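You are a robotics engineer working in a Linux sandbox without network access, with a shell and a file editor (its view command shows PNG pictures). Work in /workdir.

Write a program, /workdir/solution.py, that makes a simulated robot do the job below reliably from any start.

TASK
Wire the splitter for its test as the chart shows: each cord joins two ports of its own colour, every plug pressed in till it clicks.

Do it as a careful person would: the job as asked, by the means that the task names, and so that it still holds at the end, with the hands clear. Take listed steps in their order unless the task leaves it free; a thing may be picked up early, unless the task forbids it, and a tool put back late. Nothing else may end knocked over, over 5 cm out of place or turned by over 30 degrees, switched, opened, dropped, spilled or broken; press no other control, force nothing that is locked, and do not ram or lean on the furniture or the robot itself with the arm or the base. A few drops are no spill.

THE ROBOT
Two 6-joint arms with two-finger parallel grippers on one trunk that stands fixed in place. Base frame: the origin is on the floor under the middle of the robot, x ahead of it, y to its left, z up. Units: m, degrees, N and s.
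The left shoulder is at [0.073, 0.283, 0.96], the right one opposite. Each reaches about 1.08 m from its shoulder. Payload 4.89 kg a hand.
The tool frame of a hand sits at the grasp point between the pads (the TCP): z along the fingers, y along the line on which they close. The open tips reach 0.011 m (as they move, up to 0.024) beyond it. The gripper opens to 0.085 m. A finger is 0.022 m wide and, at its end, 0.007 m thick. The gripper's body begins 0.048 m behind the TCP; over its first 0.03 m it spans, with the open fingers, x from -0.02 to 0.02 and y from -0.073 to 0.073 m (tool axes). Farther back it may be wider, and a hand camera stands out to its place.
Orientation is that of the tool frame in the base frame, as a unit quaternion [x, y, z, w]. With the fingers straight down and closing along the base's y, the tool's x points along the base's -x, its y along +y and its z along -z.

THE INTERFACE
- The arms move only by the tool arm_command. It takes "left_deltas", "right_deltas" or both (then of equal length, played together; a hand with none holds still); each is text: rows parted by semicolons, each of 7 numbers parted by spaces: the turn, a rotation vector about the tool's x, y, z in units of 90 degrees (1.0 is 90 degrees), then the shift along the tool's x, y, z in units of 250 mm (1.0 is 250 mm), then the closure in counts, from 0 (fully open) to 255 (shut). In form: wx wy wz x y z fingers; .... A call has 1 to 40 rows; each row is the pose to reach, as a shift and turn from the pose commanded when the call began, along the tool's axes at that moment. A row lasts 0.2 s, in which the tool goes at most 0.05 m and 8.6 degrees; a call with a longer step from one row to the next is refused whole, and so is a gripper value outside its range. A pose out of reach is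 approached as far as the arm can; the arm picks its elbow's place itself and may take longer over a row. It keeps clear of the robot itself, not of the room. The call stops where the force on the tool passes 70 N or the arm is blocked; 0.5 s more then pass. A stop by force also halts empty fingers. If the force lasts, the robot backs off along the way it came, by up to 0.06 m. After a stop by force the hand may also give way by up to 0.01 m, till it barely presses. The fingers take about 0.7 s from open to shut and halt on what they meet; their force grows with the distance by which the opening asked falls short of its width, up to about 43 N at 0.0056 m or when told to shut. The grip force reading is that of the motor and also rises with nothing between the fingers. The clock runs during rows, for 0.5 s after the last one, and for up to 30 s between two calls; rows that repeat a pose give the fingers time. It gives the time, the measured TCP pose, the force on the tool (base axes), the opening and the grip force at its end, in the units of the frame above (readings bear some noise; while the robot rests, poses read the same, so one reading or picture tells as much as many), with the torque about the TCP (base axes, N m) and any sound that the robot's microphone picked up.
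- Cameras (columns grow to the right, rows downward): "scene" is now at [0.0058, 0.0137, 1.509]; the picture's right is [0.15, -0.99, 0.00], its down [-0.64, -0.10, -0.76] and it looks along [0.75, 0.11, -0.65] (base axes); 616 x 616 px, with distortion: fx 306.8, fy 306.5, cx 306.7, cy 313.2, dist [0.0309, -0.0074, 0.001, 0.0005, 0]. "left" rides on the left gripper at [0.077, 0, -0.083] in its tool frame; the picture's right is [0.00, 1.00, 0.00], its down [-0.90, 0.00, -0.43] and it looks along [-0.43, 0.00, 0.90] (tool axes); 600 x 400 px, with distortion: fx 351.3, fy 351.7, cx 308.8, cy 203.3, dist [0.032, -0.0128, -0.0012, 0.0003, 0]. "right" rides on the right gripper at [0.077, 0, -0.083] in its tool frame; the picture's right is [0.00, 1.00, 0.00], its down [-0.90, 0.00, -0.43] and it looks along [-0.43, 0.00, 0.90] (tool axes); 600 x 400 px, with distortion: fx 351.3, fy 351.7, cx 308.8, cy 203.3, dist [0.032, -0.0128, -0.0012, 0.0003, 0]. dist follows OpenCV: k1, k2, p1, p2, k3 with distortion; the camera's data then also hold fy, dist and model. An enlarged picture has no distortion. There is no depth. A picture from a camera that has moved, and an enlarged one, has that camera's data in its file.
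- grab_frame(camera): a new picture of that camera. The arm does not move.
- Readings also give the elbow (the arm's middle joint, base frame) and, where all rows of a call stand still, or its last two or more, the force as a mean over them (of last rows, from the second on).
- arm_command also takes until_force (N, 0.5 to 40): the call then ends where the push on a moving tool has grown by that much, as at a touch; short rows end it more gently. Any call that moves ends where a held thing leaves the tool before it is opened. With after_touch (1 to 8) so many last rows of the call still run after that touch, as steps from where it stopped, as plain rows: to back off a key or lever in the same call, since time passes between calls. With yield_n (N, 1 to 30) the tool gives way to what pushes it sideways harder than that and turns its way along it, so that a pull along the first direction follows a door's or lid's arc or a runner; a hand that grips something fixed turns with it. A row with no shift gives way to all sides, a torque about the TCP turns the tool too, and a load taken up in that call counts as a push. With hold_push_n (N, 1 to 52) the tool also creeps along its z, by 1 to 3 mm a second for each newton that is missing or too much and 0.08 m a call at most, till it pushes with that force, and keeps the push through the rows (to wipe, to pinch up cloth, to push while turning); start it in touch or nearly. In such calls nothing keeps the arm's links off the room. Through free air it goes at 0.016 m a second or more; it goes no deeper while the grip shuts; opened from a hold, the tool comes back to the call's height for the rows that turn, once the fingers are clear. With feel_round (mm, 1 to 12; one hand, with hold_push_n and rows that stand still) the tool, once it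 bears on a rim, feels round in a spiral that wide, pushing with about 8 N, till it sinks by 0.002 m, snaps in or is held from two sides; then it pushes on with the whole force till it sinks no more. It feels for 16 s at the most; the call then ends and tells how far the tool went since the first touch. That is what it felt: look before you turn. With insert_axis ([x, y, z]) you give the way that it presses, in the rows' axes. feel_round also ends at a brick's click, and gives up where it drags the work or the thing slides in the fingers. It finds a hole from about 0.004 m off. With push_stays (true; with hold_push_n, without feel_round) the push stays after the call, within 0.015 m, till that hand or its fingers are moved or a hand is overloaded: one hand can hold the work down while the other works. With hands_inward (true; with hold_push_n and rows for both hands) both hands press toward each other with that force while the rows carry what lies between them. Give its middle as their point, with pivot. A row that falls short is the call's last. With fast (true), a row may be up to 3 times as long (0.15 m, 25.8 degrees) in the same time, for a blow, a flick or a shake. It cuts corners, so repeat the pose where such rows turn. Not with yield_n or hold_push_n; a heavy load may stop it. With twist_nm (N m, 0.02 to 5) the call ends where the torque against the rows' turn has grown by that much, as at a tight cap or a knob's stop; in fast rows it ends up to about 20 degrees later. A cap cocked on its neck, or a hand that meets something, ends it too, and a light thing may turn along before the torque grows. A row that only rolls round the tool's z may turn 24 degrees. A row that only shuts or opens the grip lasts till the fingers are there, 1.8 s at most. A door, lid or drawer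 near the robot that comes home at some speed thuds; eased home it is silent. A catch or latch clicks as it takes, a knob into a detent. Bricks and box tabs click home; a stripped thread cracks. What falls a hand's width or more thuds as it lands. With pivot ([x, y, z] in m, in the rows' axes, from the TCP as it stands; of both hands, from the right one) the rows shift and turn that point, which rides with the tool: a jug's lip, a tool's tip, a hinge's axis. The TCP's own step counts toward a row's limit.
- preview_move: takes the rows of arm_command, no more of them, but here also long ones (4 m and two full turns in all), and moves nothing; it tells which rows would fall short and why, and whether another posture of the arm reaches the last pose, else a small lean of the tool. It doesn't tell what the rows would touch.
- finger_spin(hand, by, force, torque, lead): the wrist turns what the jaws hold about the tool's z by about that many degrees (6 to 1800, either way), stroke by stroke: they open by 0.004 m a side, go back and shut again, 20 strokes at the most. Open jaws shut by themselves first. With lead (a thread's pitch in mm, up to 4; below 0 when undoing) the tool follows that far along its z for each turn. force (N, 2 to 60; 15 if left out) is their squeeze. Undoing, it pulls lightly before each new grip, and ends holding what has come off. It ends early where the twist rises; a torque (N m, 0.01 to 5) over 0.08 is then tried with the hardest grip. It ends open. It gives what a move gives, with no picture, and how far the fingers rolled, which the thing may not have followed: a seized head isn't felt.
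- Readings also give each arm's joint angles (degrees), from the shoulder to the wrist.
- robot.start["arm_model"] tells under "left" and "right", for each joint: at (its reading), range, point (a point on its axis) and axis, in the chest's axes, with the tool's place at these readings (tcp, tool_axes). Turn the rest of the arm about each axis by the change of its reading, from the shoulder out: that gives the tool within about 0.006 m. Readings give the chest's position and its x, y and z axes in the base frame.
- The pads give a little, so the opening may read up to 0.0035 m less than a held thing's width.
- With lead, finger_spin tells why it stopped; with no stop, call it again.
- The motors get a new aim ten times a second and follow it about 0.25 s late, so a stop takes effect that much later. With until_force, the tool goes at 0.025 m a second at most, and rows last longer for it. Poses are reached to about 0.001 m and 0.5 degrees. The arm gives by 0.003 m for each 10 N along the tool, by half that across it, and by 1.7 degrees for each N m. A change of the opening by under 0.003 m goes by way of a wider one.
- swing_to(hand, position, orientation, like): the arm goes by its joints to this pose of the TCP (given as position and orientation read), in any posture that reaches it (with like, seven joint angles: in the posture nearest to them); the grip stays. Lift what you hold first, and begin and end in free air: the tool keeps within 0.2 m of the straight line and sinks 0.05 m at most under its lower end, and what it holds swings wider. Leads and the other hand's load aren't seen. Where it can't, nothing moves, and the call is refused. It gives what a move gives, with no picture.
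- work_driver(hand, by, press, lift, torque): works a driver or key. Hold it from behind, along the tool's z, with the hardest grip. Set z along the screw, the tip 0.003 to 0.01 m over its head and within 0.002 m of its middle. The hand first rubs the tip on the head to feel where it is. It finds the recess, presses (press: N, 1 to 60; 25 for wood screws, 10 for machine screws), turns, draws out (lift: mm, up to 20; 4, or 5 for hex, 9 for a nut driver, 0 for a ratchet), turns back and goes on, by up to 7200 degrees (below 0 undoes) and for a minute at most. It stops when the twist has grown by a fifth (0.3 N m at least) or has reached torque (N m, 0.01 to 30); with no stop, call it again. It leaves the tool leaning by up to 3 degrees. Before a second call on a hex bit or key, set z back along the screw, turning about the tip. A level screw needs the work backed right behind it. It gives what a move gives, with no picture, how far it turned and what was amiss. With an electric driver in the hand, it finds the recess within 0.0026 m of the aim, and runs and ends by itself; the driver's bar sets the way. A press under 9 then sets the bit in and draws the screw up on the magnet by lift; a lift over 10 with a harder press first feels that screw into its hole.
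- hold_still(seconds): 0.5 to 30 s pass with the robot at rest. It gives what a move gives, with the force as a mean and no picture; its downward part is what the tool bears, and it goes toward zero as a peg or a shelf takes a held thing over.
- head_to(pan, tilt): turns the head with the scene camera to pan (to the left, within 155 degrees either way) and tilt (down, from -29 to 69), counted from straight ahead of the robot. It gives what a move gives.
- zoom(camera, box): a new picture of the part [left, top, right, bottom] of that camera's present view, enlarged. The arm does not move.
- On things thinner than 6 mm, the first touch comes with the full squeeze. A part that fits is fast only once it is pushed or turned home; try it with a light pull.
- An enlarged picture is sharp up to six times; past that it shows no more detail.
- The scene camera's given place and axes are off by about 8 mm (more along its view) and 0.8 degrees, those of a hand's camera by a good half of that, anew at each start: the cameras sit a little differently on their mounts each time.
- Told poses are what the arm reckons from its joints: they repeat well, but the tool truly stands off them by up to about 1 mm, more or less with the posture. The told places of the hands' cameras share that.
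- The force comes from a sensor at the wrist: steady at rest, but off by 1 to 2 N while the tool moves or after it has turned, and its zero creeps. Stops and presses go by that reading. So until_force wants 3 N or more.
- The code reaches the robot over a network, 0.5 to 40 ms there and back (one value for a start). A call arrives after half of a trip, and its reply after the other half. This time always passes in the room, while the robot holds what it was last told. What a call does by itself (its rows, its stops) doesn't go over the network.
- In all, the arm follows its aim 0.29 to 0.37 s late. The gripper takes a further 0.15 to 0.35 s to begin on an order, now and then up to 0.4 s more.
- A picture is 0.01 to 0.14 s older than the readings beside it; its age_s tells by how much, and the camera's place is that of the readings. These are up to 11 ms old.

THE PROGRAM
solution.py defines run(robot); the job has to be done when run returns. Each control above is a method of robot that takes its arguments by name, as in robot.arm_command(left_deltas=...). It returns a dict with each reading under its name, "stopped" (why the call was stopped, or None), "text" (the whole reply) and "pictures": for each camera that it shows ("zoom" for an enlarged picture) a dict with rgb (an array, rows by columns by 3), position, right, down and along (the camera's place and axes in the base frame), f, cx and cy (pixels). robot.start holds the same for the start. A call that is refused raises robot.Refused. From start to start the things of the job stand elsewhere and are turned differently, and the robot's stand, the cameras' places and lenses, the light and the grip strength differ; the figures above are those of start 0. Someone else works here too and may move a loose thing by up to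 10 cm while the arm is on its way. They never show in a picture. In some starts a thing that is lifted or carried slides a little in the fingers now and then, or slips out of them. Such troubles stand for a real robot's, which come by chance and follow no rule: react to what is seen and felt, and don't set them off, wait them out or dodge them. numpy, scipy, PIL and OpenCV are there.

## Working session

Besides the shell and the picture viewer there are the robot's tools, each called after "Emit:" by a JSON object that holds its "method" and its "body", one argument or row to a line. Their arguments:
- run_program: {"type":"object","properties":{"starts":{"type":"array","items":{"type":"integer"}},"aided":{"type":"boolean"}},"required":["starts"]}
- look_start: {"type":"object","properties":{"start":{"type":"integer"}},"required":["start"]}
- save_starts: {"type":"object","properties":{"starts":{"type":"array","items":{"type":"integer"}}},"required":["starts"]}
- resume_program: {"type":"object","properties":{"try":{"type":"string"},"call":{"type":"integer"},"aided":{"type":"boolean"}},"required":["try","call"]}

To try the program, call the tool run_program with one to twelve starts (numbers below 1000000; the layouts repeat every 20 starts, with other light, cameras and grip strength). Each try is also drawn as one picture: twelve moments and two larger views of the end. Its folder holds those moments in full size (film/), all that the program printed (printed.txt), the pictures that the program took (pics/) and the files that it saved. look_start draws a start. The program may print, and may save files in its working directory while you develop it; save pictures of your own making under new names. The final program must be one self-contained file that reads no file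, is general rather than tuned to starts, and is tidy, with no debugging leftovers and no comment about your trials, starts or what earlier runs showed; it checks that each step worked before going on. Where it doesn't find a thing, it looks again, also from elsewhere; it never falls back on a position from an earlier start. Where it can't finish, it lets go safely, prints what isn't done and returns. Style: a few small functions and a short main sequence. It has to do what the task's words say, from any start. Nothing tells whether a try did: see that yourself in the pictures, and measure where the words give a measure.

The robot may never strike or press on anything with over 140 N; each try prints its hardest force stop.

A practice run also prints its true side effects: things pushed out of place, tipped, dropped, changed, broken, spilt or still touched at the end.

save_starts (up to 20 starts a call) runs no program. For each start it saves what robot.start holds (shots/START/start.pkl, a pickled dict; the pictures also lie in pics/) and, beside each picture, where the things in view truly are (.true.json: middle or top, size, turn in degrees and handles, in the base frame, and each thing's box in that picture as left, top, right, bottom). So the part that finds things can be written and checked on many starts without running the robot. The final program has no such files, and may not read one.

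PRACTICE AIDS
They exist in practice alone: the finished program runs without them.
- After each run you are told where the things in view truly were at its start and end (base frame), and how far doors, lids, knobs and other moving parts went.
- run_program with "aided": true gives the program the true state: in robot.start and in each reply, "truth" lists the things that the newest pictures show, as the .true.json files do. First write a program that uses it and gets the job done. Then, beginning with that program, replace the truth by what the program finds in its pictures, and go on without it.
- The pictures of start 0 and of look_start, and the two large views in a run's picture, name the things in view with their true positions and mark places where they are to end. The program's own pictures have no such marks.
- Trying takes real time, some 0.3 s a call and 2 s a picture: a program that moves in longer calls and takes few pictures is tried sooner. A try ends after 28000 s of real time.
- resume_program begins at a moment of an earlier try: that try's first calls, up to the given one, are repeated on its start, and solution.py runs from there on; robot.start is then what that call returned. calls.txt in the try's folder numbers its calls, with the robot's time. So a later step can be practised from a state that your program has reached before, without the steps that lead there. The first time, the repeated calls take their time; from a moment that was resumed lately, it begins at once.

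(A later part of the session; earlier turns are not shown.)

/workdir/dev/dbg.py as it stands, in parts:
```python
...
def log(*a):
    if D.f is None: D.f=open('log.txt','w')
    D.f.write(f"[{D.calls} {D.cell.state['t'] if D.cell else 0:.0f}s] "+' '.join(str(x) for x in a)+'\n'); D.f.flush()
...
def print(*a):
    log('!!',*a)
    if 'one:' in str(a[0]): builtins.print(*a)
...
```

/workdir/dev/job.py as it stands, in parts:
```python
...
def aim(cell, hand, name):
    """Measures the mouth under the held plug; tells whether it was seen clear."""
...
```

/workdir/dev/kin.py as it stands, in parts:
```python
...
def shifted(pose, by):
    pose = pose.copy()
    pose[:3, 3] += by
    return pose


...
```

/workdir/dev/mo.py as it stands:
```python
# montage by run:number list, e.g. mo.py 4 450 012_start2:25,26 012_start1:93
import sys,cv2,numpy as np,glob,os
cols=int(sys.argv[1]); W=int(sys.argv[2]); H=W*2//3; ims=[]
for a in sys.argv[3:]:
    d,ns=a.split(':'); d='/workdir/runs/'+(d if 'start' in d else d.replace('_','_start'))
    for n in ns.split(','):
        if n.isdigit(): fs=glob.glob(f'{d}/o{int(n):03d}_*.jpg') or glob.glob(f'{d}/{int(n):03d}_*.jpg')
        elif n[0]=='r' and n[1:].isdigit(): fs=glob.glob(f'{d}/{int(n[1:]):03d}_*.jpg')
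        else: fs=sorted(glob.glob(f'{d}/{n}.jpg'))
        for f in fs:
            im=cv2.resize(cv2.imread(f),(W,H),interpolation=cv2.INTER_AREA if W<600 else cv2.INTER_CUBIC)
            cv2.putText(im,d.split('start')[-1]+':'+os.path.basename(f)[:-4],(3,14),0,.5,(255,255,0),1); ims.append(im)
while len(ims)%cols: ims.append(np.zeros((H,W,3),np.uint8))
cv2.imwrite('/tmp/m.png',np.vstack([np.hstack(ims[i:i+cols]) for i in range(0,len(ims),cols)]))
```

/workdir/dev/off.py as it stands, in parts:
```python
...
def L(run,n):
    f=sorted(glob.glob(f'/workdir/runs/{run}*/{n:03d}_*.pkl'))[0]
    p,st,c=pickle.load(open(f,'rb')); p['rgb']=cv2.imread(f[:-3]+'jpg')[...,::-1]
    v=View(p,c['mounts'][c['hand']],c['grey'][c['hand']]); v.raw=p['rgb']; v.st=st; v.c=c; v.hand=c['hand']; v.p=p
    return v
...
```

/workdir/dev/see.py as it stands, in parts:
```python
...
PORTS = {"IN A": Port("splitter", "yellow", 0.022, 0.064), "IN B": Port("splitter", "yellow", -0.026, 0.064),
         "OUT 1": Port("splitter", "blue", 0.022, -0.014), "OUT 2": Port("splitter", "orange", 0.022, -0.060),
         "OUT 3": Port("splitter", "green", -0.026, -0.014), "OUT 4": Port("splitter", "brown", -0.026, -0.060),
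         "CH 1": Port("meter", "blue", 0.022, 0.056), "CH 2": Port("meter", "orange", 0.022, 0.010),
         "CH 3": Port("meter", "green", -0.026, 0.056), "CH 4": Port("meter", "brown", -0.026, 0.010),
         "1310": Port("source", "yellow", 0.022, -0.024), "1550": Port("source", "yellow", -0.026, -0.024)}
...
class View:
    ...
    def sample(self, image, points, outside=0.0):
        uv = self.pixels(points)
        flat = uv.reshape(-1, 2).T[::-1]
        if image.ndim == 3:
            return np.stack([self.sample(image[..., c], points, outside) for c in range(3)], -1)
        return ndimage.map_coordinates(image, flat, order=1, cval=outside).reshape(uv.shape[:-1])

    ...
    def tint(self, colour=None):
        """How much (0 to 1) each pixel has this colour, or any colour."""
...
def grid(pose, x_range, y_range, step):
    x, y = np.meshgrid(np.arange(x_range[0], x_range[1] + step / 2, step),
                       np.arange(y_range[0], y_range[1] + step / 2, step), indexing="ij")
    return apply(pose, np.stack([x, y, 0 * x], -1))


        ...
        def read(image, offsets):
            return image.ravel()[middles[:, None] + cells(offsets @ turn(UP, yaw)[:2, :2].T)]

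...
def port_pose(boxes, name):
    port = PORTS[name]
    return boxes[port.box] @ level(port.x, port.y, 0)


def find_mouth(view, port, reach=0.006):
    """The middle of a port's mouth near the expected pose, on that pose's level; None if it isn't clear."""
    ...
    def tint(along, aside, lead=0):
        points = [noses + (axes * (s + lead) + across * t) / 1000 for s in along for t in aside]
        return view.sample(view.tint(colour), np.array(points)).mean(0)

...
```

View /tmp/m.png

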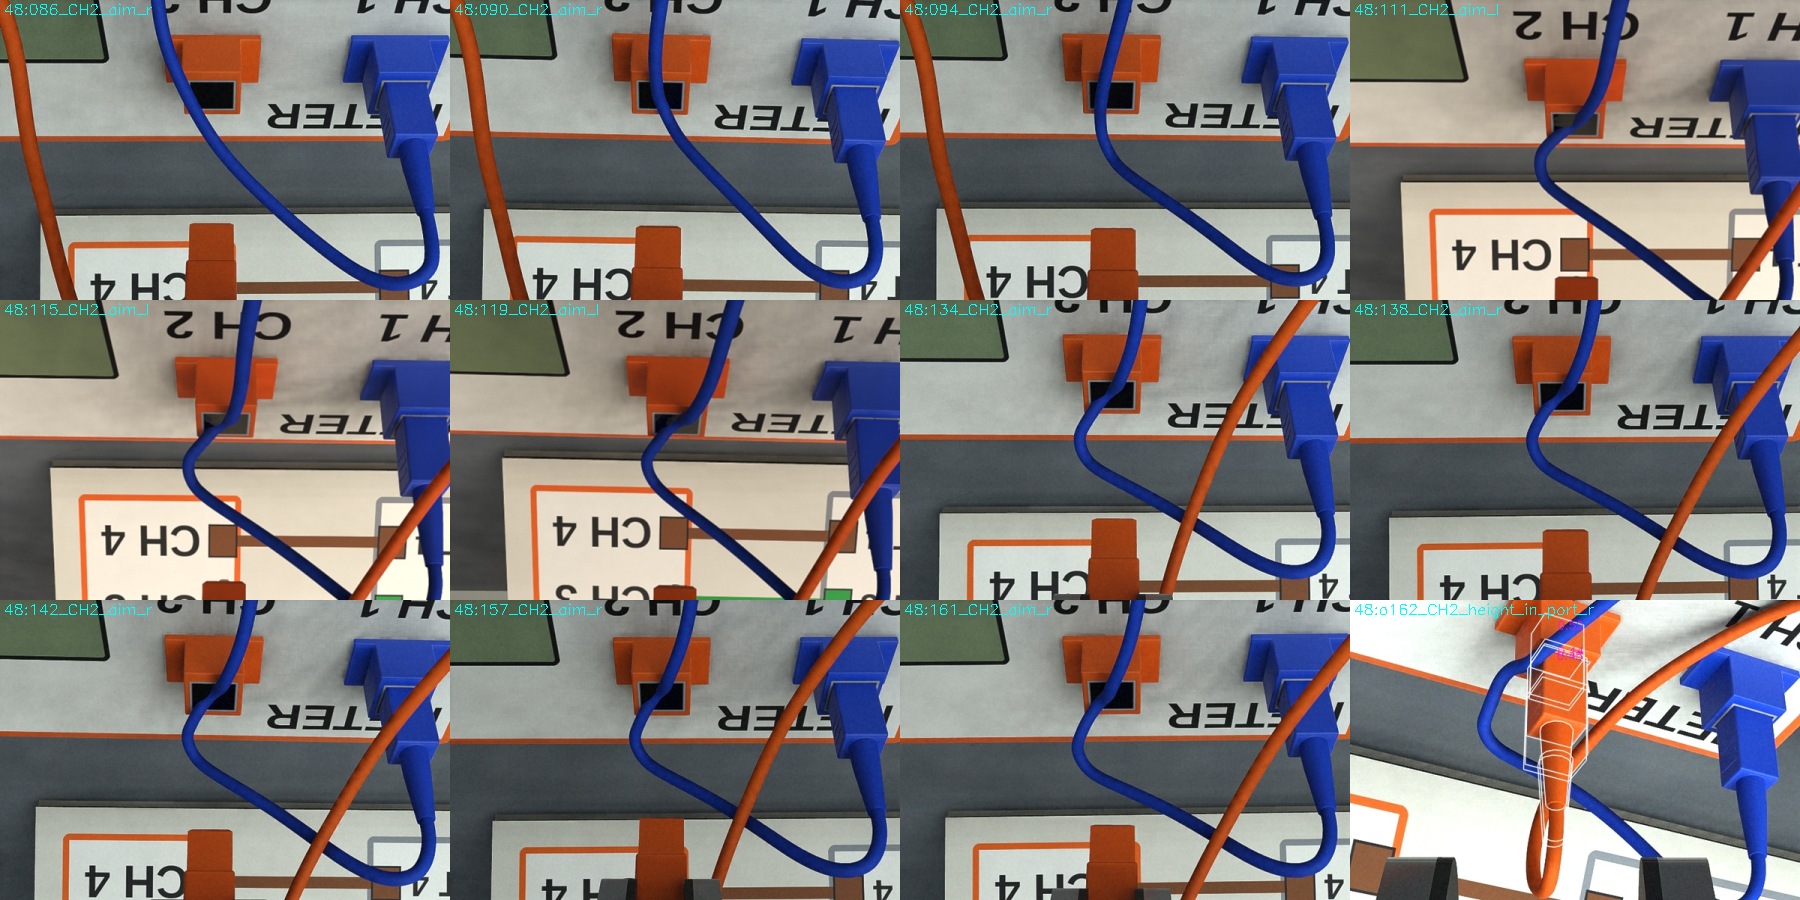

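```bash
cd /workdir && grep -nE "=====|box |landed|laid|!!|\*" runs/022_start49/log.txt | cut -c1-150 | head -70; ls runs/022_start49/film | head -20; cat dev/t_box.py
```

```text
4:[28 36s] ===== 1310 real 60
18:[55 91s]  landed (660.0,210.0)
21:[61 100s]   box source 1.00 (0.0,0.0) -0.2
31:[73 122s] ===== IN A real 205
37:[100 157s]  *reloc
40:[124 198s]  *w2.0
41:[130 208s]  laid (662.1,60.7) ('IN A', 0.0019999999999999567)
42:[130 208s] ===== IN A real 314
51:[164 258s]  *high
53:[168 266s]  *rear r
64:[192 308s]   box splitter 0.89 (-1.0,0.0) -0.2
74:[204 330s] ===== CH 1 real 473
88:[231 380s]  landed (690.0,-290.0)
91:[237 390s]   box meter 1.00 (0.0,0.0) -0.0
101:[249 412s] ===== OUT 1 real 598
117:[278 464s]   box splitter 0.77 (1.0,-1.0) -0.2
127:[290 485s] ===== CH 2 real 688
141:[317 535s]  landed (660.0,-210.0)
144:[323 545s]   box meter 0.98 (-1.0,0.0) 0.5
145:[326 549s]  *nomouth
154:[335 567s] ===== OUT 2 real 816
170:[364 616s]  *box splitter 0.67 (0.1,4.5) -1.7
180:[376 638s] ===== CH 4 real 934
194:[403 691s]  landed (660.0,-200.0)
197:[409 700s]  *box meter 0.92 (-23.0,22.0) -23.5
207:[421 721s] ===== OUT 4 real 1044
223:[450 775s]   box splitter 0.65 (0.0,0.0) 0.0
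232:[464 798s]   box splitter 0.72 (-0.0,1.0) -0.5
237:[465 798s] ===== CH 3 real 1139
251:[492 851s]  landed (660.0,-210.0)
254:[498 861s]   box meter 0.91 (-1.3,0.5) -0.0
264:[510 883s] ===== OUT 3 real 1258
277:[532 920s]  *rear r
288:[556 963s]   box splitter 0.72 (-1.0,1.0) -0.5
298:[568 984s] ===== 1550 real 1438
306:[584 1007s] !! 1550: the yellow plug can't be grasped where it lies
307:[585 1013s] ===== 1550 real 1472
315:[598 1030s] !! 1550: the yellow plug can't be grasped where it lies
316:[599 1037s] ===== 1550 real 1495
320:[608 1046s]  *reloc
324:[634 1092s]  *w0.4
325:[640 1103s]  laid (703.9,66.1) ('1550', 0.067)
326:[640 1103s] ===== 1550 real 1567
340:[667 1155s]  landed (660.0,-40.0)
343:[673 1165s]   box source 0.95 (-0.5,-0.0) 0.3
353:[685 1186s] ===== IN B real 1664
362:[699 1211s]  *rear r
373:[723 1256s]   box splitter 0.70 (-0.0,0.5) 0.5
431:[772 1311s] !! Done: all twelve plugs are seated.
00_0s.png
01_44s.png
02_96s.png
03_143s.png
04_205s.png
05_319s.png
06_443s.png
07_685s.png
08_806s.png
09_942s.png
10_1165s.png
11_1311s.png
exec(open('/workdir/dev/off.py').read())
run,box,a,b=sys.argv[1],sys.argv[2],int(sys.argv[3]),int(sys.argv[4])
ref=L(run,a).c['boxes'][box]; out=[]
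for n in range(a,b):
    f=glob.glob(f'/workdir/runs/{run}/{n:03d}_*_f_*.pkl')
    if not f: continue
    v=L(run,n)
    if not v.shows(ref[:3,3]): continue
    m,p=spot_box(v,box,ref[:2,3],(.05,.05)); d=inv(ref)@p
    if m>.5: out.append(f'{n}@{v.st["t"]:.0f}s {m:.2f} {mm(d[:2,3])} {yaw_of(d[:3,0]):.0f}')
print(' | '.join(out))
```

```bash
cd /workdir && ls runs/022_start49/*.jpg | grep -E "/o?(10[0-9]|11[0-9]|12[0-9]|13[0-9]|14[0-9])_" | xargs -n1 basename | tr '\n' ' '; sed -n 154,200p runs/022_start49/log.txt | cut -c1-170; python3 dev/t_box.py 022_start49 meter 90 150
```

```text
100_CH2_f_l.jpg 101_CH2_f_r.jpg 102_CH2_study_plug_l.jpg 103_CH2_study_plug_l.jpg 104_CH2_study_plug_l.jpg 105_CH2_measure_hold_l.jpg 106_CH2_measure_hold_r.jpg 107_head.jpg 108_CH2_measure_hold_l.jpg 109_CH2_measure_hold_r.jpg 110_CH2_f_r.jpg 111_CH2_aim_r.jpg 112_CH2_height_in_port_r.jpg 113_OUT2_f_l.jpg 114_OUT2_f_r.jpg 115_OUT2_study_plug_r.jpg 116_OUT2_study_plug_r.jpg 117_OUT2_study_plug_r.jpg 118_OUT2_measure_hold_l.jpg 119_OUT2_measure_hold_r.jpg 120_OUT2_measure_hold_l.jpg 121_OUT2_measure_hold_r.jpg 122_OUT2_f_l.jpg 123_OUT2_aim_l.jpg 124_OUT2_height_in_port_l.jpg 125_CH4_f_l.jpg 126_CH4_f_r.jpg 127_CH4_study_plug_r.jpg 128_CH4_study_plug_r.jpg 129_CH4_study_plug_r.jpg 130_CH4_measure_hold_l.jpg 131_CH4_measure_hold_r.jpg 132_head.jpg 133_CH4_measure_hold_l.jpg 134_CH4_measure_hold_r.jpg 135_CH4_f_l.jpg 136_CH4_aim_l.jpg 137_CH4_height_in_port_l.jpg 138_OUT4_f_l.jpg 139_OUT4_f_r.jpg 140_OUT4_study_plug_r.jpg 141_OUT4_study_plug_r.jpg 142_OUT4_study_plug_r.jpg 143_OUT4_measure_hold_l.jpg 144_OUT4_measure_hold_r.jpg 145_OUT4_measure_hold_l.jpg 146_OUT4_measure_hold_r.jpg 147_OUT4_f_l.jpg 148_OUT4_aim_l.jpg 149_OUT4_height_in_port_l.jpg o100_CH2_f_l.jpg o101_CH2_f_r.jpg o102_CH2_study_plug_l.jpg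 o103_CH2_study_plug_l.jpg o104_CH2_study_plug_l.jpg o105_CH2_measure_hold_l.jpg o106_CH2_measure_hold_r.jpg o108_CH2_measure_hold_l.jpg o109_CH2_measure_hold_r.jpg o112_CH2_height_in_port_r.jpg o113_OUT2_f_l.jpg o114_OUT2_f_r.jpg o115_OUT2_study_plug_r.jpg o116_OUT2_study_plug_r.jpg o117_OUT2_study_plug_r.jpg o118_OUT2_measure_hold_l.jpg o119_OUT2_measure_hold_r.jpg o120_OUT2_measure_hold_l.jpg o121_OUT2_measure_hold_r.jpg o124_OUT2_height_in_port_l.jpg o125_CH4_f_l.jpg o126_CH4_f_r.jpg o127_CH4_study_plug_r.jpg o128_CH4_study_plug_r.jpg o129_CH4_study_plug_r.jpg o130_CH4_measure_hold_l.jpg o131_CH4_measure_hold_r.jpg o133_CH4_measure_hold_l.jpg o134_CH4_measure_hold_r.jpg o137_CH4_height_in_port_l.jpg o138_OUT4_f_l.jpg o139_OUT4_f_r.jpg o140_OUT4_study_plug_r.jpg o141_OUT4_study_plug_r.jpg o142_OUT4_study_plug_r.jpg o143_OUT4_measure_hold_l.jpg o144_OUT4_measure_hold_r.jpg o145_OUT4_measure_hold_l.jpg o146_OUT4_measure_hold_r.jpg o149_OUT4_height_in_port_l.jpg [335 567s] ===== OUT 2 real 816
[338 569s]  plugs 114 ['(699.0,-249.4,745.0)-6']
[338 569s]  ours ['(699.0,-249.4,745.0)']
[338 569s]  grasp right 0 4.85 (681.1,-247.5,766.5) z[ 0.  0. -1.]
[341 574s]   fit 115_OUT2_study_plug_r 0.98 (0.2,0.1,-0.0) [-0. -0. -8.] (681.0,-250.1,744.4) z[ 0.99 -0.1  -0.  ] roll-12
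[343 578s]   fit 116_OUT2_study_plug_r 0.99 (0.0,0.1,-0.0) [-0. -0. -0.] (680.7,-249.0,745.9) z[ 0.99 -0.1   0.  ] roll-13
[345 580s]   fit 117_OUT2_study_plug_r 0.98 (0.0,0.0,0.0) [ 0.  0. -0.] (680.5,-249.0,746.1) z[ 1.   -0.1  -0.01] roll-15
[345 580s]   lifts {0.0: 0.0025, 0.028: 0.0025}
[348 587s]   shut 8.4
[349 589s]  picked r 0 0.0084 (-0.2,0.0,20.4) z[-1.  0. -0.]
[349 589s]  plan giver (710.8,-111.6,912.4) z[-0.05  0.79 -0.61] plug (710.0,-95.5,900.0) z[0.75 0.43 0.5 ] x [ 0.66 -0.44 -0.61]
[353 596s]   fit 119_OUT2_measure_hold_r 0.70 (0.4,0.4,0.0) [ 1.  2. -0.] (711.4,-96.3,898.1) z[0.78 0.4  0.48] 
[353 596s]  hold right 0.0084 tool in plug (-0.2,-20.8,0.2) z[-0.01  1.   -0.02] (-11.2,10.7)
[356 600s]   shut 10.0
[362 612s]   fit 121_OUT2_measure_hold_r 0.64 (-0.8,0.3,0.8) [ 1.  1. -0.] (783.8,-27.8,902.8) z[ 0.01 -0.02  1.  ] 
[362 612s]  hold left 0.01 tool in plug (-7.0,-0.0,40.5) z[ 0.51 -0.01 -0.86] (14.3,25.6)
[364 616s]  *box splitter 0.67 (0.1,4.5) -1.7
[367 620s]   mouth 123_OUT2_aim_l (0.6,0.0,0.0)
[369 624s]    cmd ['left_deltas'] stopped in row 3 (left hand): it sank and bears again, or is held from two sides; the commanded pose is now the measured one HEARD snap 
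[371 630s]   shut 10.0
[372 630s]    cmd ['left_deltas'] stopped in row 11 (left hand): the force on the tool changed by as much as was asked; the commanded pose now lies on the row's lin   
[372 633s]   press (0.0,0.0,-0.1) [-0.1, 0.4, 3.0]
[376 638s]   fit 124_OUT2_height_in_port_l 0.59 (-0.1,0.2,-1.8) [-0.  0. -0.] (916.1,-25.2,791.5) z[0. 0. 1.] 
[376 638s]   fit 124_OUT2_height_in_port_l 0.43 (0.1,0.2,-0.6) [ 1. -0. -0.] (916.3,-25.2,796.7) z[-0.   -0.01  1.  ] 
[376 638s]   fit 124_OUT2_height_in_port_l 0.44 (0.2,0.3,0.2) [ 0. -0.  0.] (916.4,-25.1,801.5) z[-0. -0.  1.] 
[376 638s]  height -1.8 OUT 2
[376 638s] ===== CH 4 real 934
[379 641s]  plugs 126 ['(781.6,56.5,745.0)96', '(817.6,58.0,745.0)96']
[379 641s]  ours ['(781.6,56.5,745.0)', '(817.6,58.0,745.0)']
[379 641s]  grasp right 0 4.85 (783.5,38.6,766.5) z[ 0.  0. -1.]
[382 651s]   fit 127_CH4_study_plug_r 0.95 (0.0,0.0,0.1) [ 0. -0. -1.] (782.1,41.3,744.4) z[-0.05  1.   -0.01] roll-3
[384 653s]   fit 128_CH4_study_plug_r 0.93 (0.0,0.1,-0.0) [-0. -0.  0.] (781.4,41.1,745.3) z[-0.06  1.    0.  ] roll-0
[386 655s]   fit 129_CH4_study_plug_r 0.96 (-0.0,-0.0,0.0) [-0.  0. -0.] (781.6,41.1,745.1) z[-0.06  1.    0.  ] roll-1
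[386 655s]   lifts {0.0: 0.0025, 0.028: 0.0025}
[389 662s]   shut 8.4
[390 664s]  picked r 0 0.0084 (0.7,0.0,21.5) z[-1.  0.  0.]
[390 664s]  plan giver (721.6,-15.0,910.5) z[-0.52  0.71 -0.48] plug (710.0,-0.4,900.0) z[0.68 0.68 0.26] x [ 0.51 -0.2  -0.84]
[394 670s]   fit 131_CH4_measure_hold_r 0.74 (0.4,-1.4,-0.9) [-0. -0.  1.] (710.2,-1.0,900.0) z[0.68 0.69 0.26] 
[394 670s]  hold right 0.0084 tool in plug (-0.7,-20.0,1.5) z[0.02 1.   0.01] (-9.3,12.7)
[397 675s]   shut 10.0
[403 691s]  landed (660.0,-200.0)
[407 696s]   fit 134_CH4_measure_hold_r 0.39 (-0.1,-0.0,1.5) [ 1.  0. -0.] (776.8,-161.7,901.4) z[ 0.   -0.01  1.  ] 
[407 696s]  hold left 0.01 tool in plug (-8.0,0.1,40.4) z[ 0.51 -0.01 -0.86] (14.2,25.3)
[409 700s]  *box meter 0.92 (-23.0,22.0) -23.5
[412 704s]   mouth 136_CH4_aim_l (0.5,-0.9,0.0)
[414 707s]    cmd ['left_deltas'] stopped in row 3 (left hand): it sank and bears again, or is held from two sides; the commanded pose is now the measured one HEARD snap 
[416 714s]   shut 10.0
97@464s 0.72 (0.0,0.0) -0 | 110@545s 0.97 (-1.0,0.0) 0 | 122@616s 0.96 (-23.0,21.0) -24 | 135@700s 0.92 (-23.0,22.0) -23 | 147@775s 0.92 (-23.0,21.0) -24
```

```bash
cd /workdir && python3 dev/mo.py 3 600 022_49:r110,r112,r114,r118,r119,r122
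```

```text
(no output)
```

View /tmp/m.png

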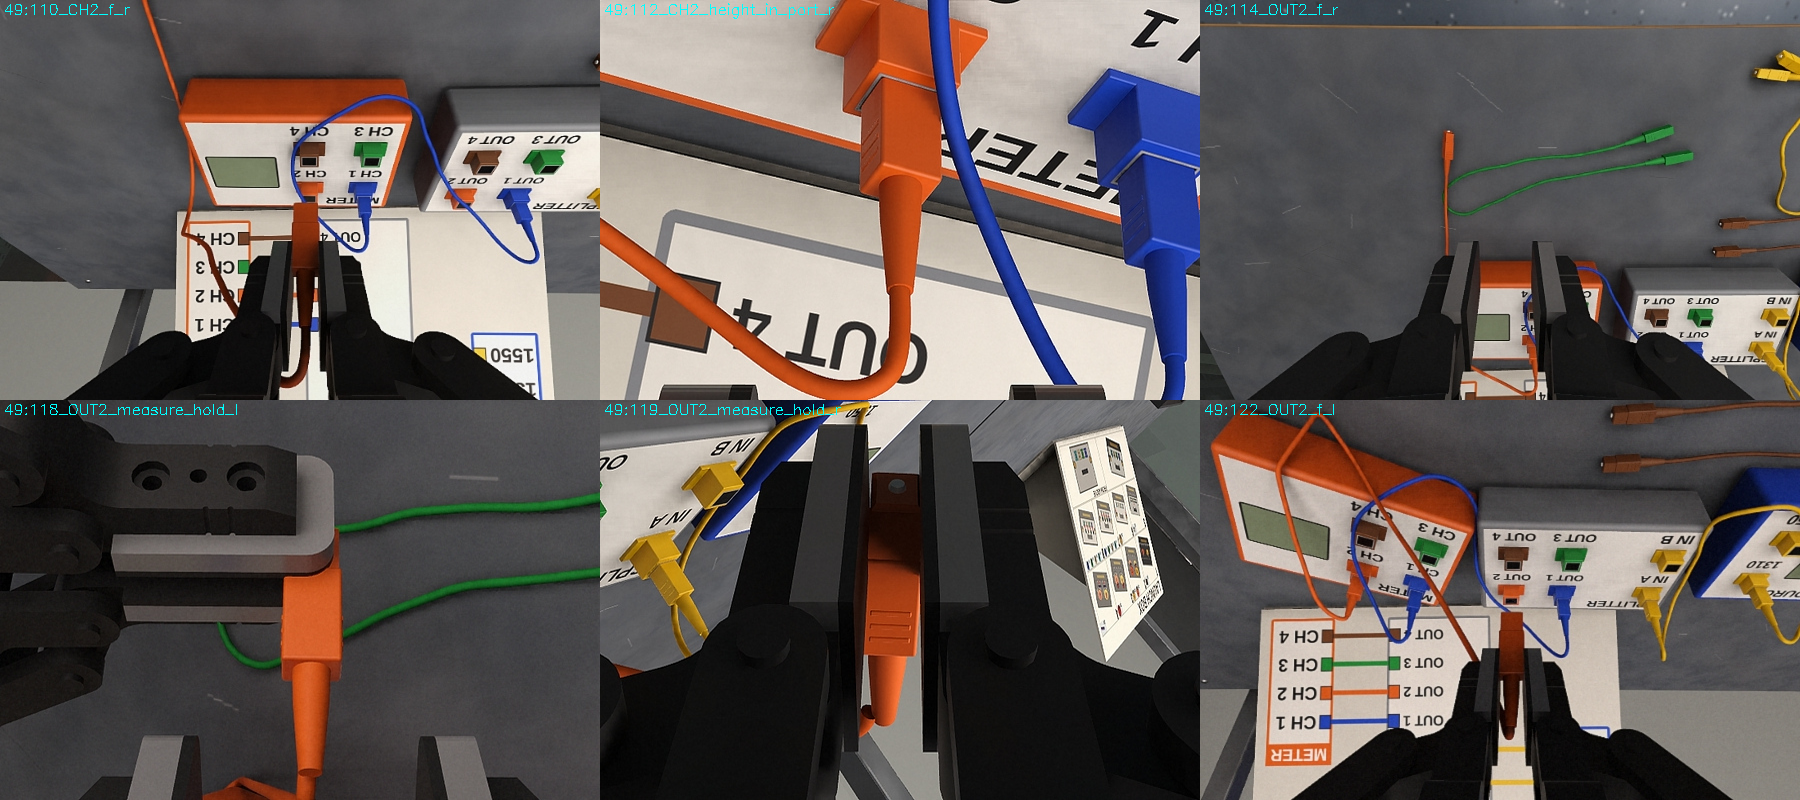

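```bash
cd /workdir && cat dev/off.py
cat > dev/t_aim.py <<'E'
exec(open('/workdir/dev/off.py').read())
import re
rows=[]
for d in sorted(glob.glob('/workdir/runs/02[12]_start*')):
    run=d.split('/')[-1]; log=open(d+'/log.txt').read().split('\n')
    # outcomes in order
    outs=[]; 
    for i,l in enumerate(log):
        if ' mouth ' in l or 'nomouth' in l:
            nxt=[x for x in log[i+1:i+4] if 'fit' not in x][:2]
            outs.append(('nomouth' not in l, any('snap' in x for x in log[i+1:i+3])))
    fs=sorted(glob.glob(d+'/[0-9]*_aim_*.pkl'))
    if len(fs)!=len(outs): print(run,len(fs),len(outs)); continue
    for f,(clear,ok) in zip(fs,outs):
        b=f.split('/')[-1]; n=int(b[:3]); tag=b.split('_')[1]
        name=[k for k in PORTS if k.replace(' ','')==tag][0]
        v=L(run,n); port=port_pose(v.c['boxes'],name)
        m=find_mouth(v,port)
        if m is not None: port=shifted(port,m-port[:3,3])
        foreign=v.tint()-v.tint(PORTS[name].colour)
        c=[v.sample(foreign,grid(port,(-a,a),(-b_,b_),.0005)).mean() for a,b_ in ((.006,.007),(.008,.009),(.010,.011))]
        rows.append((run,n,name,clear,ok,*c))
import pickle; pickle.dump(rows,open('/tmp/aim.pkl','wb'))
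print(len(rows), 'failed', sum(not r[4] for r in rows))
for r in rows:
    if not r[4] or r[6]>.02 or not r[3]: print(r[0][:3]+r[0][9:],r[1],r[2],'clear' if r[3] else 'NOT','ok' if r[4] else 'FAIL',np.round(r[5:],3))
E
python3 dev/t_aim.py
```

```text
for m in 'kin see job'.split(): exec(open(f'/workdir/dev/{m}.py').read())
import pickle,glob,sys,time
np.set_printoptions(precision=4,suppress=True,linewidth=220)
def L(run,n):
    f=sorted(glob.glob(f'/workdir/runs/{run}*/{n:03d}_*.pkl'))[0]
    p,st,c=pickle.load(open(f,'rb')); p['rgb']=cv2.imread(f[:-3]+'jpg')[...,::-1]
    v=View(p,c['mounts'][c['hand']],c['grey'][c['hand']]); v.raw=p['rgb']; v.st=st; v.c=c; v.hand=c['hand']; v.p=p
    return v
def pose_of(st,hand):
    T=np.eye(4); T[:3,:3]=Rotation.from_quat(st[hand+'_orientation']).as_matrix(); T[:3,3]=st[hand+'_position']; return T
def mm(v): return '('+','.join(f'{x*1e3:.1f}' for x in v)+')'
def rel(a,b):
    d=inv(a)@b; return mm(d[:3,3])+str(Rotation.from_matrix(d[:3,:3]).as_rotvec(degrees=True).round(1))
def draw(view,plugs,k=2,size=300,tint=None):
    im=np.clip(view.raw[...,::-1]*1.4,0,255).astype(np.uint8) if tint is None else cv2.cvtColor((tint*200).astype(np.uint8),cv2.COLOR_GRAY2BGR)
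    im=cv2.resize(im,None,fx=k,fy=k,interpolation=cv2.INTER_CUBIC)
    for plug,col in zip(plugs,[(255,255,255),(255,0,255),(0,255,0)]):
        for part in PLUG_PARTS:
            cv2.polylines(im,[cv2.convexHull((((view.pixels(apply(plug,part))+.5)*k-.5)*16).astype(np.int32))],True,col,1,cv2.LINE_AA,4)
    c=(view.pixels(middle_of(plugs[0]))*k).astype(int); im=cv2.copyMakeBorder(im,400,400,400,400,0)
    return im[c[1]+400-size:c[1]+400+size,c[0]+400-size//2:c[0]+400+size//2]
def sheet(ims,cols):
    while len(ims)%cols: ims.append(ims[0]*0)
    cv2.imwrite('/tmp/m.png',np.vstack([np.hstack(ims[i:i+cols]) for i in range(0,len(ims),cols)]))
def fake(run,n,state=None):
    v=L(run,n); c=Cell.__new__(Cell)
    fs=sorted(glob.glob(f'/workdir/runs/{run}/state_*.pkl'),key=lambda f:int(f.split('_')[-1][:-4]))
    T={int(l.split()[0]):float(l.split()[1]) for l in open(f'/workdir/runs/{run}/calls.txt') if l[0].isdigit()}
    fs=[f for f in fs if T[int(f.split('_')[-1][:-4])]<=v.st['t']]
    c.__dict__.update(pickle.load(open(fs[-1],'rb'))); c.state=dict(v.st); c.boxes=v.c['boxes']; c.overview=[]
    return c
def put(c,hand,T):
    c.state[hand+'_position']=T[:3,3].copy(); c.state[hand+'_orientation']=Rotation.from_matrix(T[:3,:3]).as_quat()
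def show_trace(views,traces,cols=3,W=600):
    ims=[]
    for v in views:
        im=np.clip(v.raw[...,::-1]*1.2,0,255).astype(np.uint8).copy()
        for tr in traces:
            for k,p in enumerate(v.pixels(tr)): cv2.circle(im,tuple(int(q*4) for q in p),4 if k%10 else 10,(255,0,255),-1,cv2.LINE_AA,2)
        ims.append(cv2.resize(im,(W,W*2//3),interpolation=cv2.INTER_AREA))
    sheet(ims,cols)
def seat(boxes,name): return shifted(port_pose(boxes,name),-SEAT_DEPTH*UP)
307 failed 24
02121 94 CH 2 clear ok [0.167 0.195 0.178]
02121 108 OUT 2 clear ok [0.007 0.05  0.081]
02121 146 CH 3 NOT ok [0.266 0.205 0.167]
02121 187 IN B clear ok [0.086 0.051 0.036]
02123 121 CH 2 NOT ok [0.272 0.215 0.175]
02123 148 CH 4 clear ok [0.02  0.117 0.104]
02123 187 OUT 3 clear ok [0.034 0.06  0.064]
02125 114 CH 2 NOT ok [0.316 0.245 0.198]
02125 130 OUT 2 clear ok [0.003 0.045 0.093]
02125 155 OUT 4 NOT ok [0.091 0.124 0.118]
02125 168 CH 3 clear ok [0.05 0.03 0.02]
02125 195 1550 clear ok [0.039 0.023 0.017]
02125 207 IN B clear ok [0.039 0.023 0.016]
02126 86 CH 2 clear ok [0.316 0.241 0.196]
02126 128 CH 4 clear ok [0.063 0.038 0.101]
02127 107 CH 2 NOT ok [0.3   0.231 0.188]
02127 150 CH 4 NOT FAIL [0.011 0.119 0.125]
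02127 167 CH 4 clear ok [0.037 0.135 0.132]
02127 206 OUT 3 clear ok [0.048 0.028 0.019]
02128 94 CH 2 NOT ok [0.292 0.224 0.182]
02128 106 OUT 2 clear FAIL [0.064 0.112 0.125]
02128 110 OUT 2 NOT ok [0.408 0.309 0.251]
02128 123 CH 4 clear ok [0.003 0.035 0.117]
02128 150 CH 3 clear ok [0.081 0.124 0.141]
02128 162 OUT 3 clear ok [0.05  0.029 0.02 ]
02130 109 CH 2 NOT ok [0.238 0.213 0.185]
02130 136 CH 4 clear ok [0.024 0.097 0.093]
02130 221 CH 3 NOT FAIL [0.26  0.228 0.196]
02130 236 CH 3 NOT FAIL [0.271 0.226 0.19 ]
02130 277 CH 3 NOT FAIL [0.308 0.248 0.204]
02130 292 CH 3 NOT FAIL [0.303 0.247 0.203]
02130 307 CH 3 NOT FAIL [0.323 0.249 0.201]
02130 325 OUT 3 NOT FAIL [0. 0. 0.]
02131 134 OUT 2 clear ok [0.059 0.139 0.167]
02131 159 OUT 4 NOT ok [0.254 0.194 0.156]
02131 172 CH 3 clear ok [0.107 0.143 0.145]
02132 90 CH 2 NOT ok [0.246 0.213 0.178]
02132 104 OUT 2 clear FAIL [0.008 0.047 0.08 ]
02132 108 OUT 2 clear FAIL [0.335 0.256 0.207]
02132 112 OUT 2 NOT FAIL [0.272 0.223 0.189]
02132 126 OUT 2 clear FAIL [0.267 0.217 0.183]
02132 130 OUT 2 NOT FAIL [0.321 0.253 0.208]
02132 134 OUT 2 clear ok [0.334 0.263 0.214]
02132 147 CH 4 clear ok [0.004 0.05  0.114]
02132 172 CH 3 clear ok [0.017 0.051 0.082]
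02132 186 OUT 3 clear ok [0.034 0.02  0.013]
02133 86 CH 2 NOT ok [0.302 0.233 0.191]
02133 113 CH 4 clear ok [0.081 0.156 0.144]
02133 139 CH 3 clear ok [0.037 0.022 0.026]
02133 153 OUT 3 clear ok [0.058 0.034 0.023]
02133 180 IN B NOT ok [0.012 0.008 0.005]
02136 88 CH 2 clear ok [0.    0.033 0.103]
02136 102 OUT 2 NOT ok [0.341 0.262 0.213]
02136 129 OUT 4 NOT ok [0.269 0.205 0.165]
02136 165 CH 3 clear ok [0.193 0.192 0.176]
02138 86 CH 2 NOT ok [0.286 0.232 0.19 ]
02138 117 OUT 2 clear ok [0.057 0.034 0.022]
02138 130 CH 4 clear ok [0.194 0.175 0.144]
02138 155 CH 3 clear ok [0.026 0.029 0.064]
02138 167 OUT 3 clear ok [0.043 0.026 0.017]
02240 148 CH 2 NOT ok [0.296 0.229 0.186]
02240 162 OUT 2 clear ok [0.05  0.052 0.078]
02240 175 CH 4 clear ok [0.    0.074 0.115]
02240 207 CH 3 NOT ok [0.285 0.231 0.193]
02240 234 1550 clear ok [0.179 0.106 0.07 ]
02242 132 OUT 4 NOT ok [0.284 0.21  0.167]
02242 145 CH 3 NOT ok [0.195 0.187 0.168]
02244 95 CH 2 NOT ok [0.327 0.249 0.201]
02244 111 OUT 2 clear ok [0.037 0.022 0.015]
02244 124 CH 4 NOT ok [0.238 0.183 0.149]
02244 176 1550 NOT ok [0.058 0.034 0.023]
02244 190 IN B NOT ok [0.023 0.014 0.009]
02245 109 CH 2 clear ok [0.199 0.202 0.18 ]
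02245 121 OUT 2 NOT ok [0.235 0.21  0.184]
02245 161 CH 3 clear ok [0.004 0.058 0.068]
02245 190 1550 NOT ok [0.033 0.019 0.013]
02245 204 IN B NOT ok [0.014 0.008 0.005]
02247 104 CH 2 NOT ok [0.312 0.238 0.193]
02247 129 CH 4 clear ok [0.187 0.23  0.194]
02248 86 CH 2 clear FAIL [0.197 0.196 0.169]
02248 90 CH 2 clear FAIL [0.356 0.254 0.196]
02248 94 CH 2 NOT FAIL [0.276 0.205 0.163]
02248 111 CH 2 clear FAIL [0.286 0.221 0.181]
02248 115 CH 2 NOT FAIL [0.28  0.216 0.175]
02248 119 CH 2 NOT FAIL [0.353 0.26  0.204]
02248 134 CH 2 clear FAIL [0.298 0.222 0.177]
02248 138 CH 2 clear FAIL [0.335 0.245 0.191]
02248 142 CH 2 clear FAIL [0.364 0.261 0.202]
02248 157 CH 2 clear FAIL [0.344 0.248 0.193]
02248 161 CH 2 clear ok [0.371 0.266 0.206]
02248 175 OUT 2 clear FAIL [0.    0.032 0.074]
02248 179 OUT 2 clear ok [0.042 0.093 0.112]
02248 192 CH 4 clear ok [0.004 0.066 0.099]
02248 222 OUT 4 NOT ok [0.001 0.    0.   ]
02248 262 1550 NOT ok [0.044 0.026 0.017]
02249 111 CH 2 NOT ok [0.263 0.216 0.177]
02249 123 OUT 2 clear ok [0.168 0.118 0.12 ]
02249 136 CH 4 clear ok [0.017 0.123 0.113]
02249 163 CH 3 clear ok [0.015 0.084 0.102]
02249 180 OUT 3 clear ok [0.099 0.117 0.112]
02249 226 1550 clear ok [0.035 0.021 0.014]
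02250 133 CH 2 clear ok [0.357 0.293 0.246]
02250 172 OUT 4 clear ok [0.012 0.06  0.075]
02250 185 CH 3 clear ok [0.163 0.176 0.168]
02252 86 CH 2 NOT ok [0.233 0.171 0.141]
02252 113 CH 4 clear ok [0.001 0.038 0.112]
02254 49 IN A NOT ok [0.008 0.005 0.003]
02254 101 OUT 2 NOT ok [0.274 0.206 0.165]
02254 126 OUT 4 NOT ok [0.258 0.194 0.155]
02254 150 OUT 3 clear ok [0.004 0.049 0.061]
02255 92 CH 2 NOT ok [0.255 0.226 0.189]
02255 119 CH 4 clear ok [0.    0.034 0.074]
02257 100 OUT 2 clear ok [0.    0.068 0.107]
02257 125 OUT 4 clear ok [0.008 0.117 0.109]
```

```bash
cd /workdir && for d in runs/02[12]_start*; do grep -A1 -H "\*box" $d/log.txt | grep -v '^--' | sed -E 's/runs\/([0-9]+)_start([0-9]+)\/log.txt.\[([0-9]+) [0-9]+s\]/\1_\2 \3/' | cut -c1-75 | paste - - ; done | grep -v 021_30; grep -m2 "changed by as much" -r runs/022_start48/calls.txt | cut -c1-400; sed -n 225,228p runs/022_start48/calls.txt | cut -c1-200
```

```text
021_25 331  *box meter 0.95 (-18.0,15.0) -17.3	021_25 334  *nomouth
021_32 395  *box splitter 0.59 (-7.5,2.0) 0.0	021_32 398   mouth 126_OUT2_aim_l (-0.6,1.3,0.0)
021_32 419  *box splitter 0.57 (-7.0,1.0) 0.0	021_32 422   mouth 134_OUT2_aim_l (0.7,1.0,0.0)
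021_32 505  *box splitter 0.59 (-8.0,0.0) 0.0	021_32 508   mouth 159_OUT4_aim_r (-0.6,-1.3,0.0)
022_42 659  *box splitter 0.74 (1.0,-6.0) 0.1	022_42 660   fit 205_INB_height_in_port_r 0.61 (0.0,0.6,-1.5) [-1.  0. -0.]
022_48 789  *box splitter 0.76 (0.8,4.0) -0.5	022_48 792   mouth 249_OUT3_aim_l (-0.5,-3.9,0.0)
022_49 364  *box splitter 0.67 (0.1,4.5) -1.7	022_49 367   mouth 123_OUT2_aim_l (0.6,0.0,0.0)
022_49 409  *box meter 0.92 (-23.0,22.0) -23.5	022_49 412   mouth 136_CH4_aim_l (0.5,-0.9,0.0)
022_50 286  *box meter 1.00 (-16.2,11.5) -15.2	022_50 289   mouth 104_CH1_aim_r (-0.1,0.2,0.0)
022_54 222  *box splitter 0.72 (2.0,4.0) 0.0	022_54 225   mouth 076_OUT1_aim_l (-1.0,-3.5,0.0)
022_55 734  *box splitter 0.35 (-6.0,-2.9) 0.0	022_55 737   mouth 250_INB_aim_r (0.1,-0.8,0.0)
225 387.5 s arm_command
226 387.5 s grab_frame
227 388.1 s grab_frame
228 392.3 s arm_command
```

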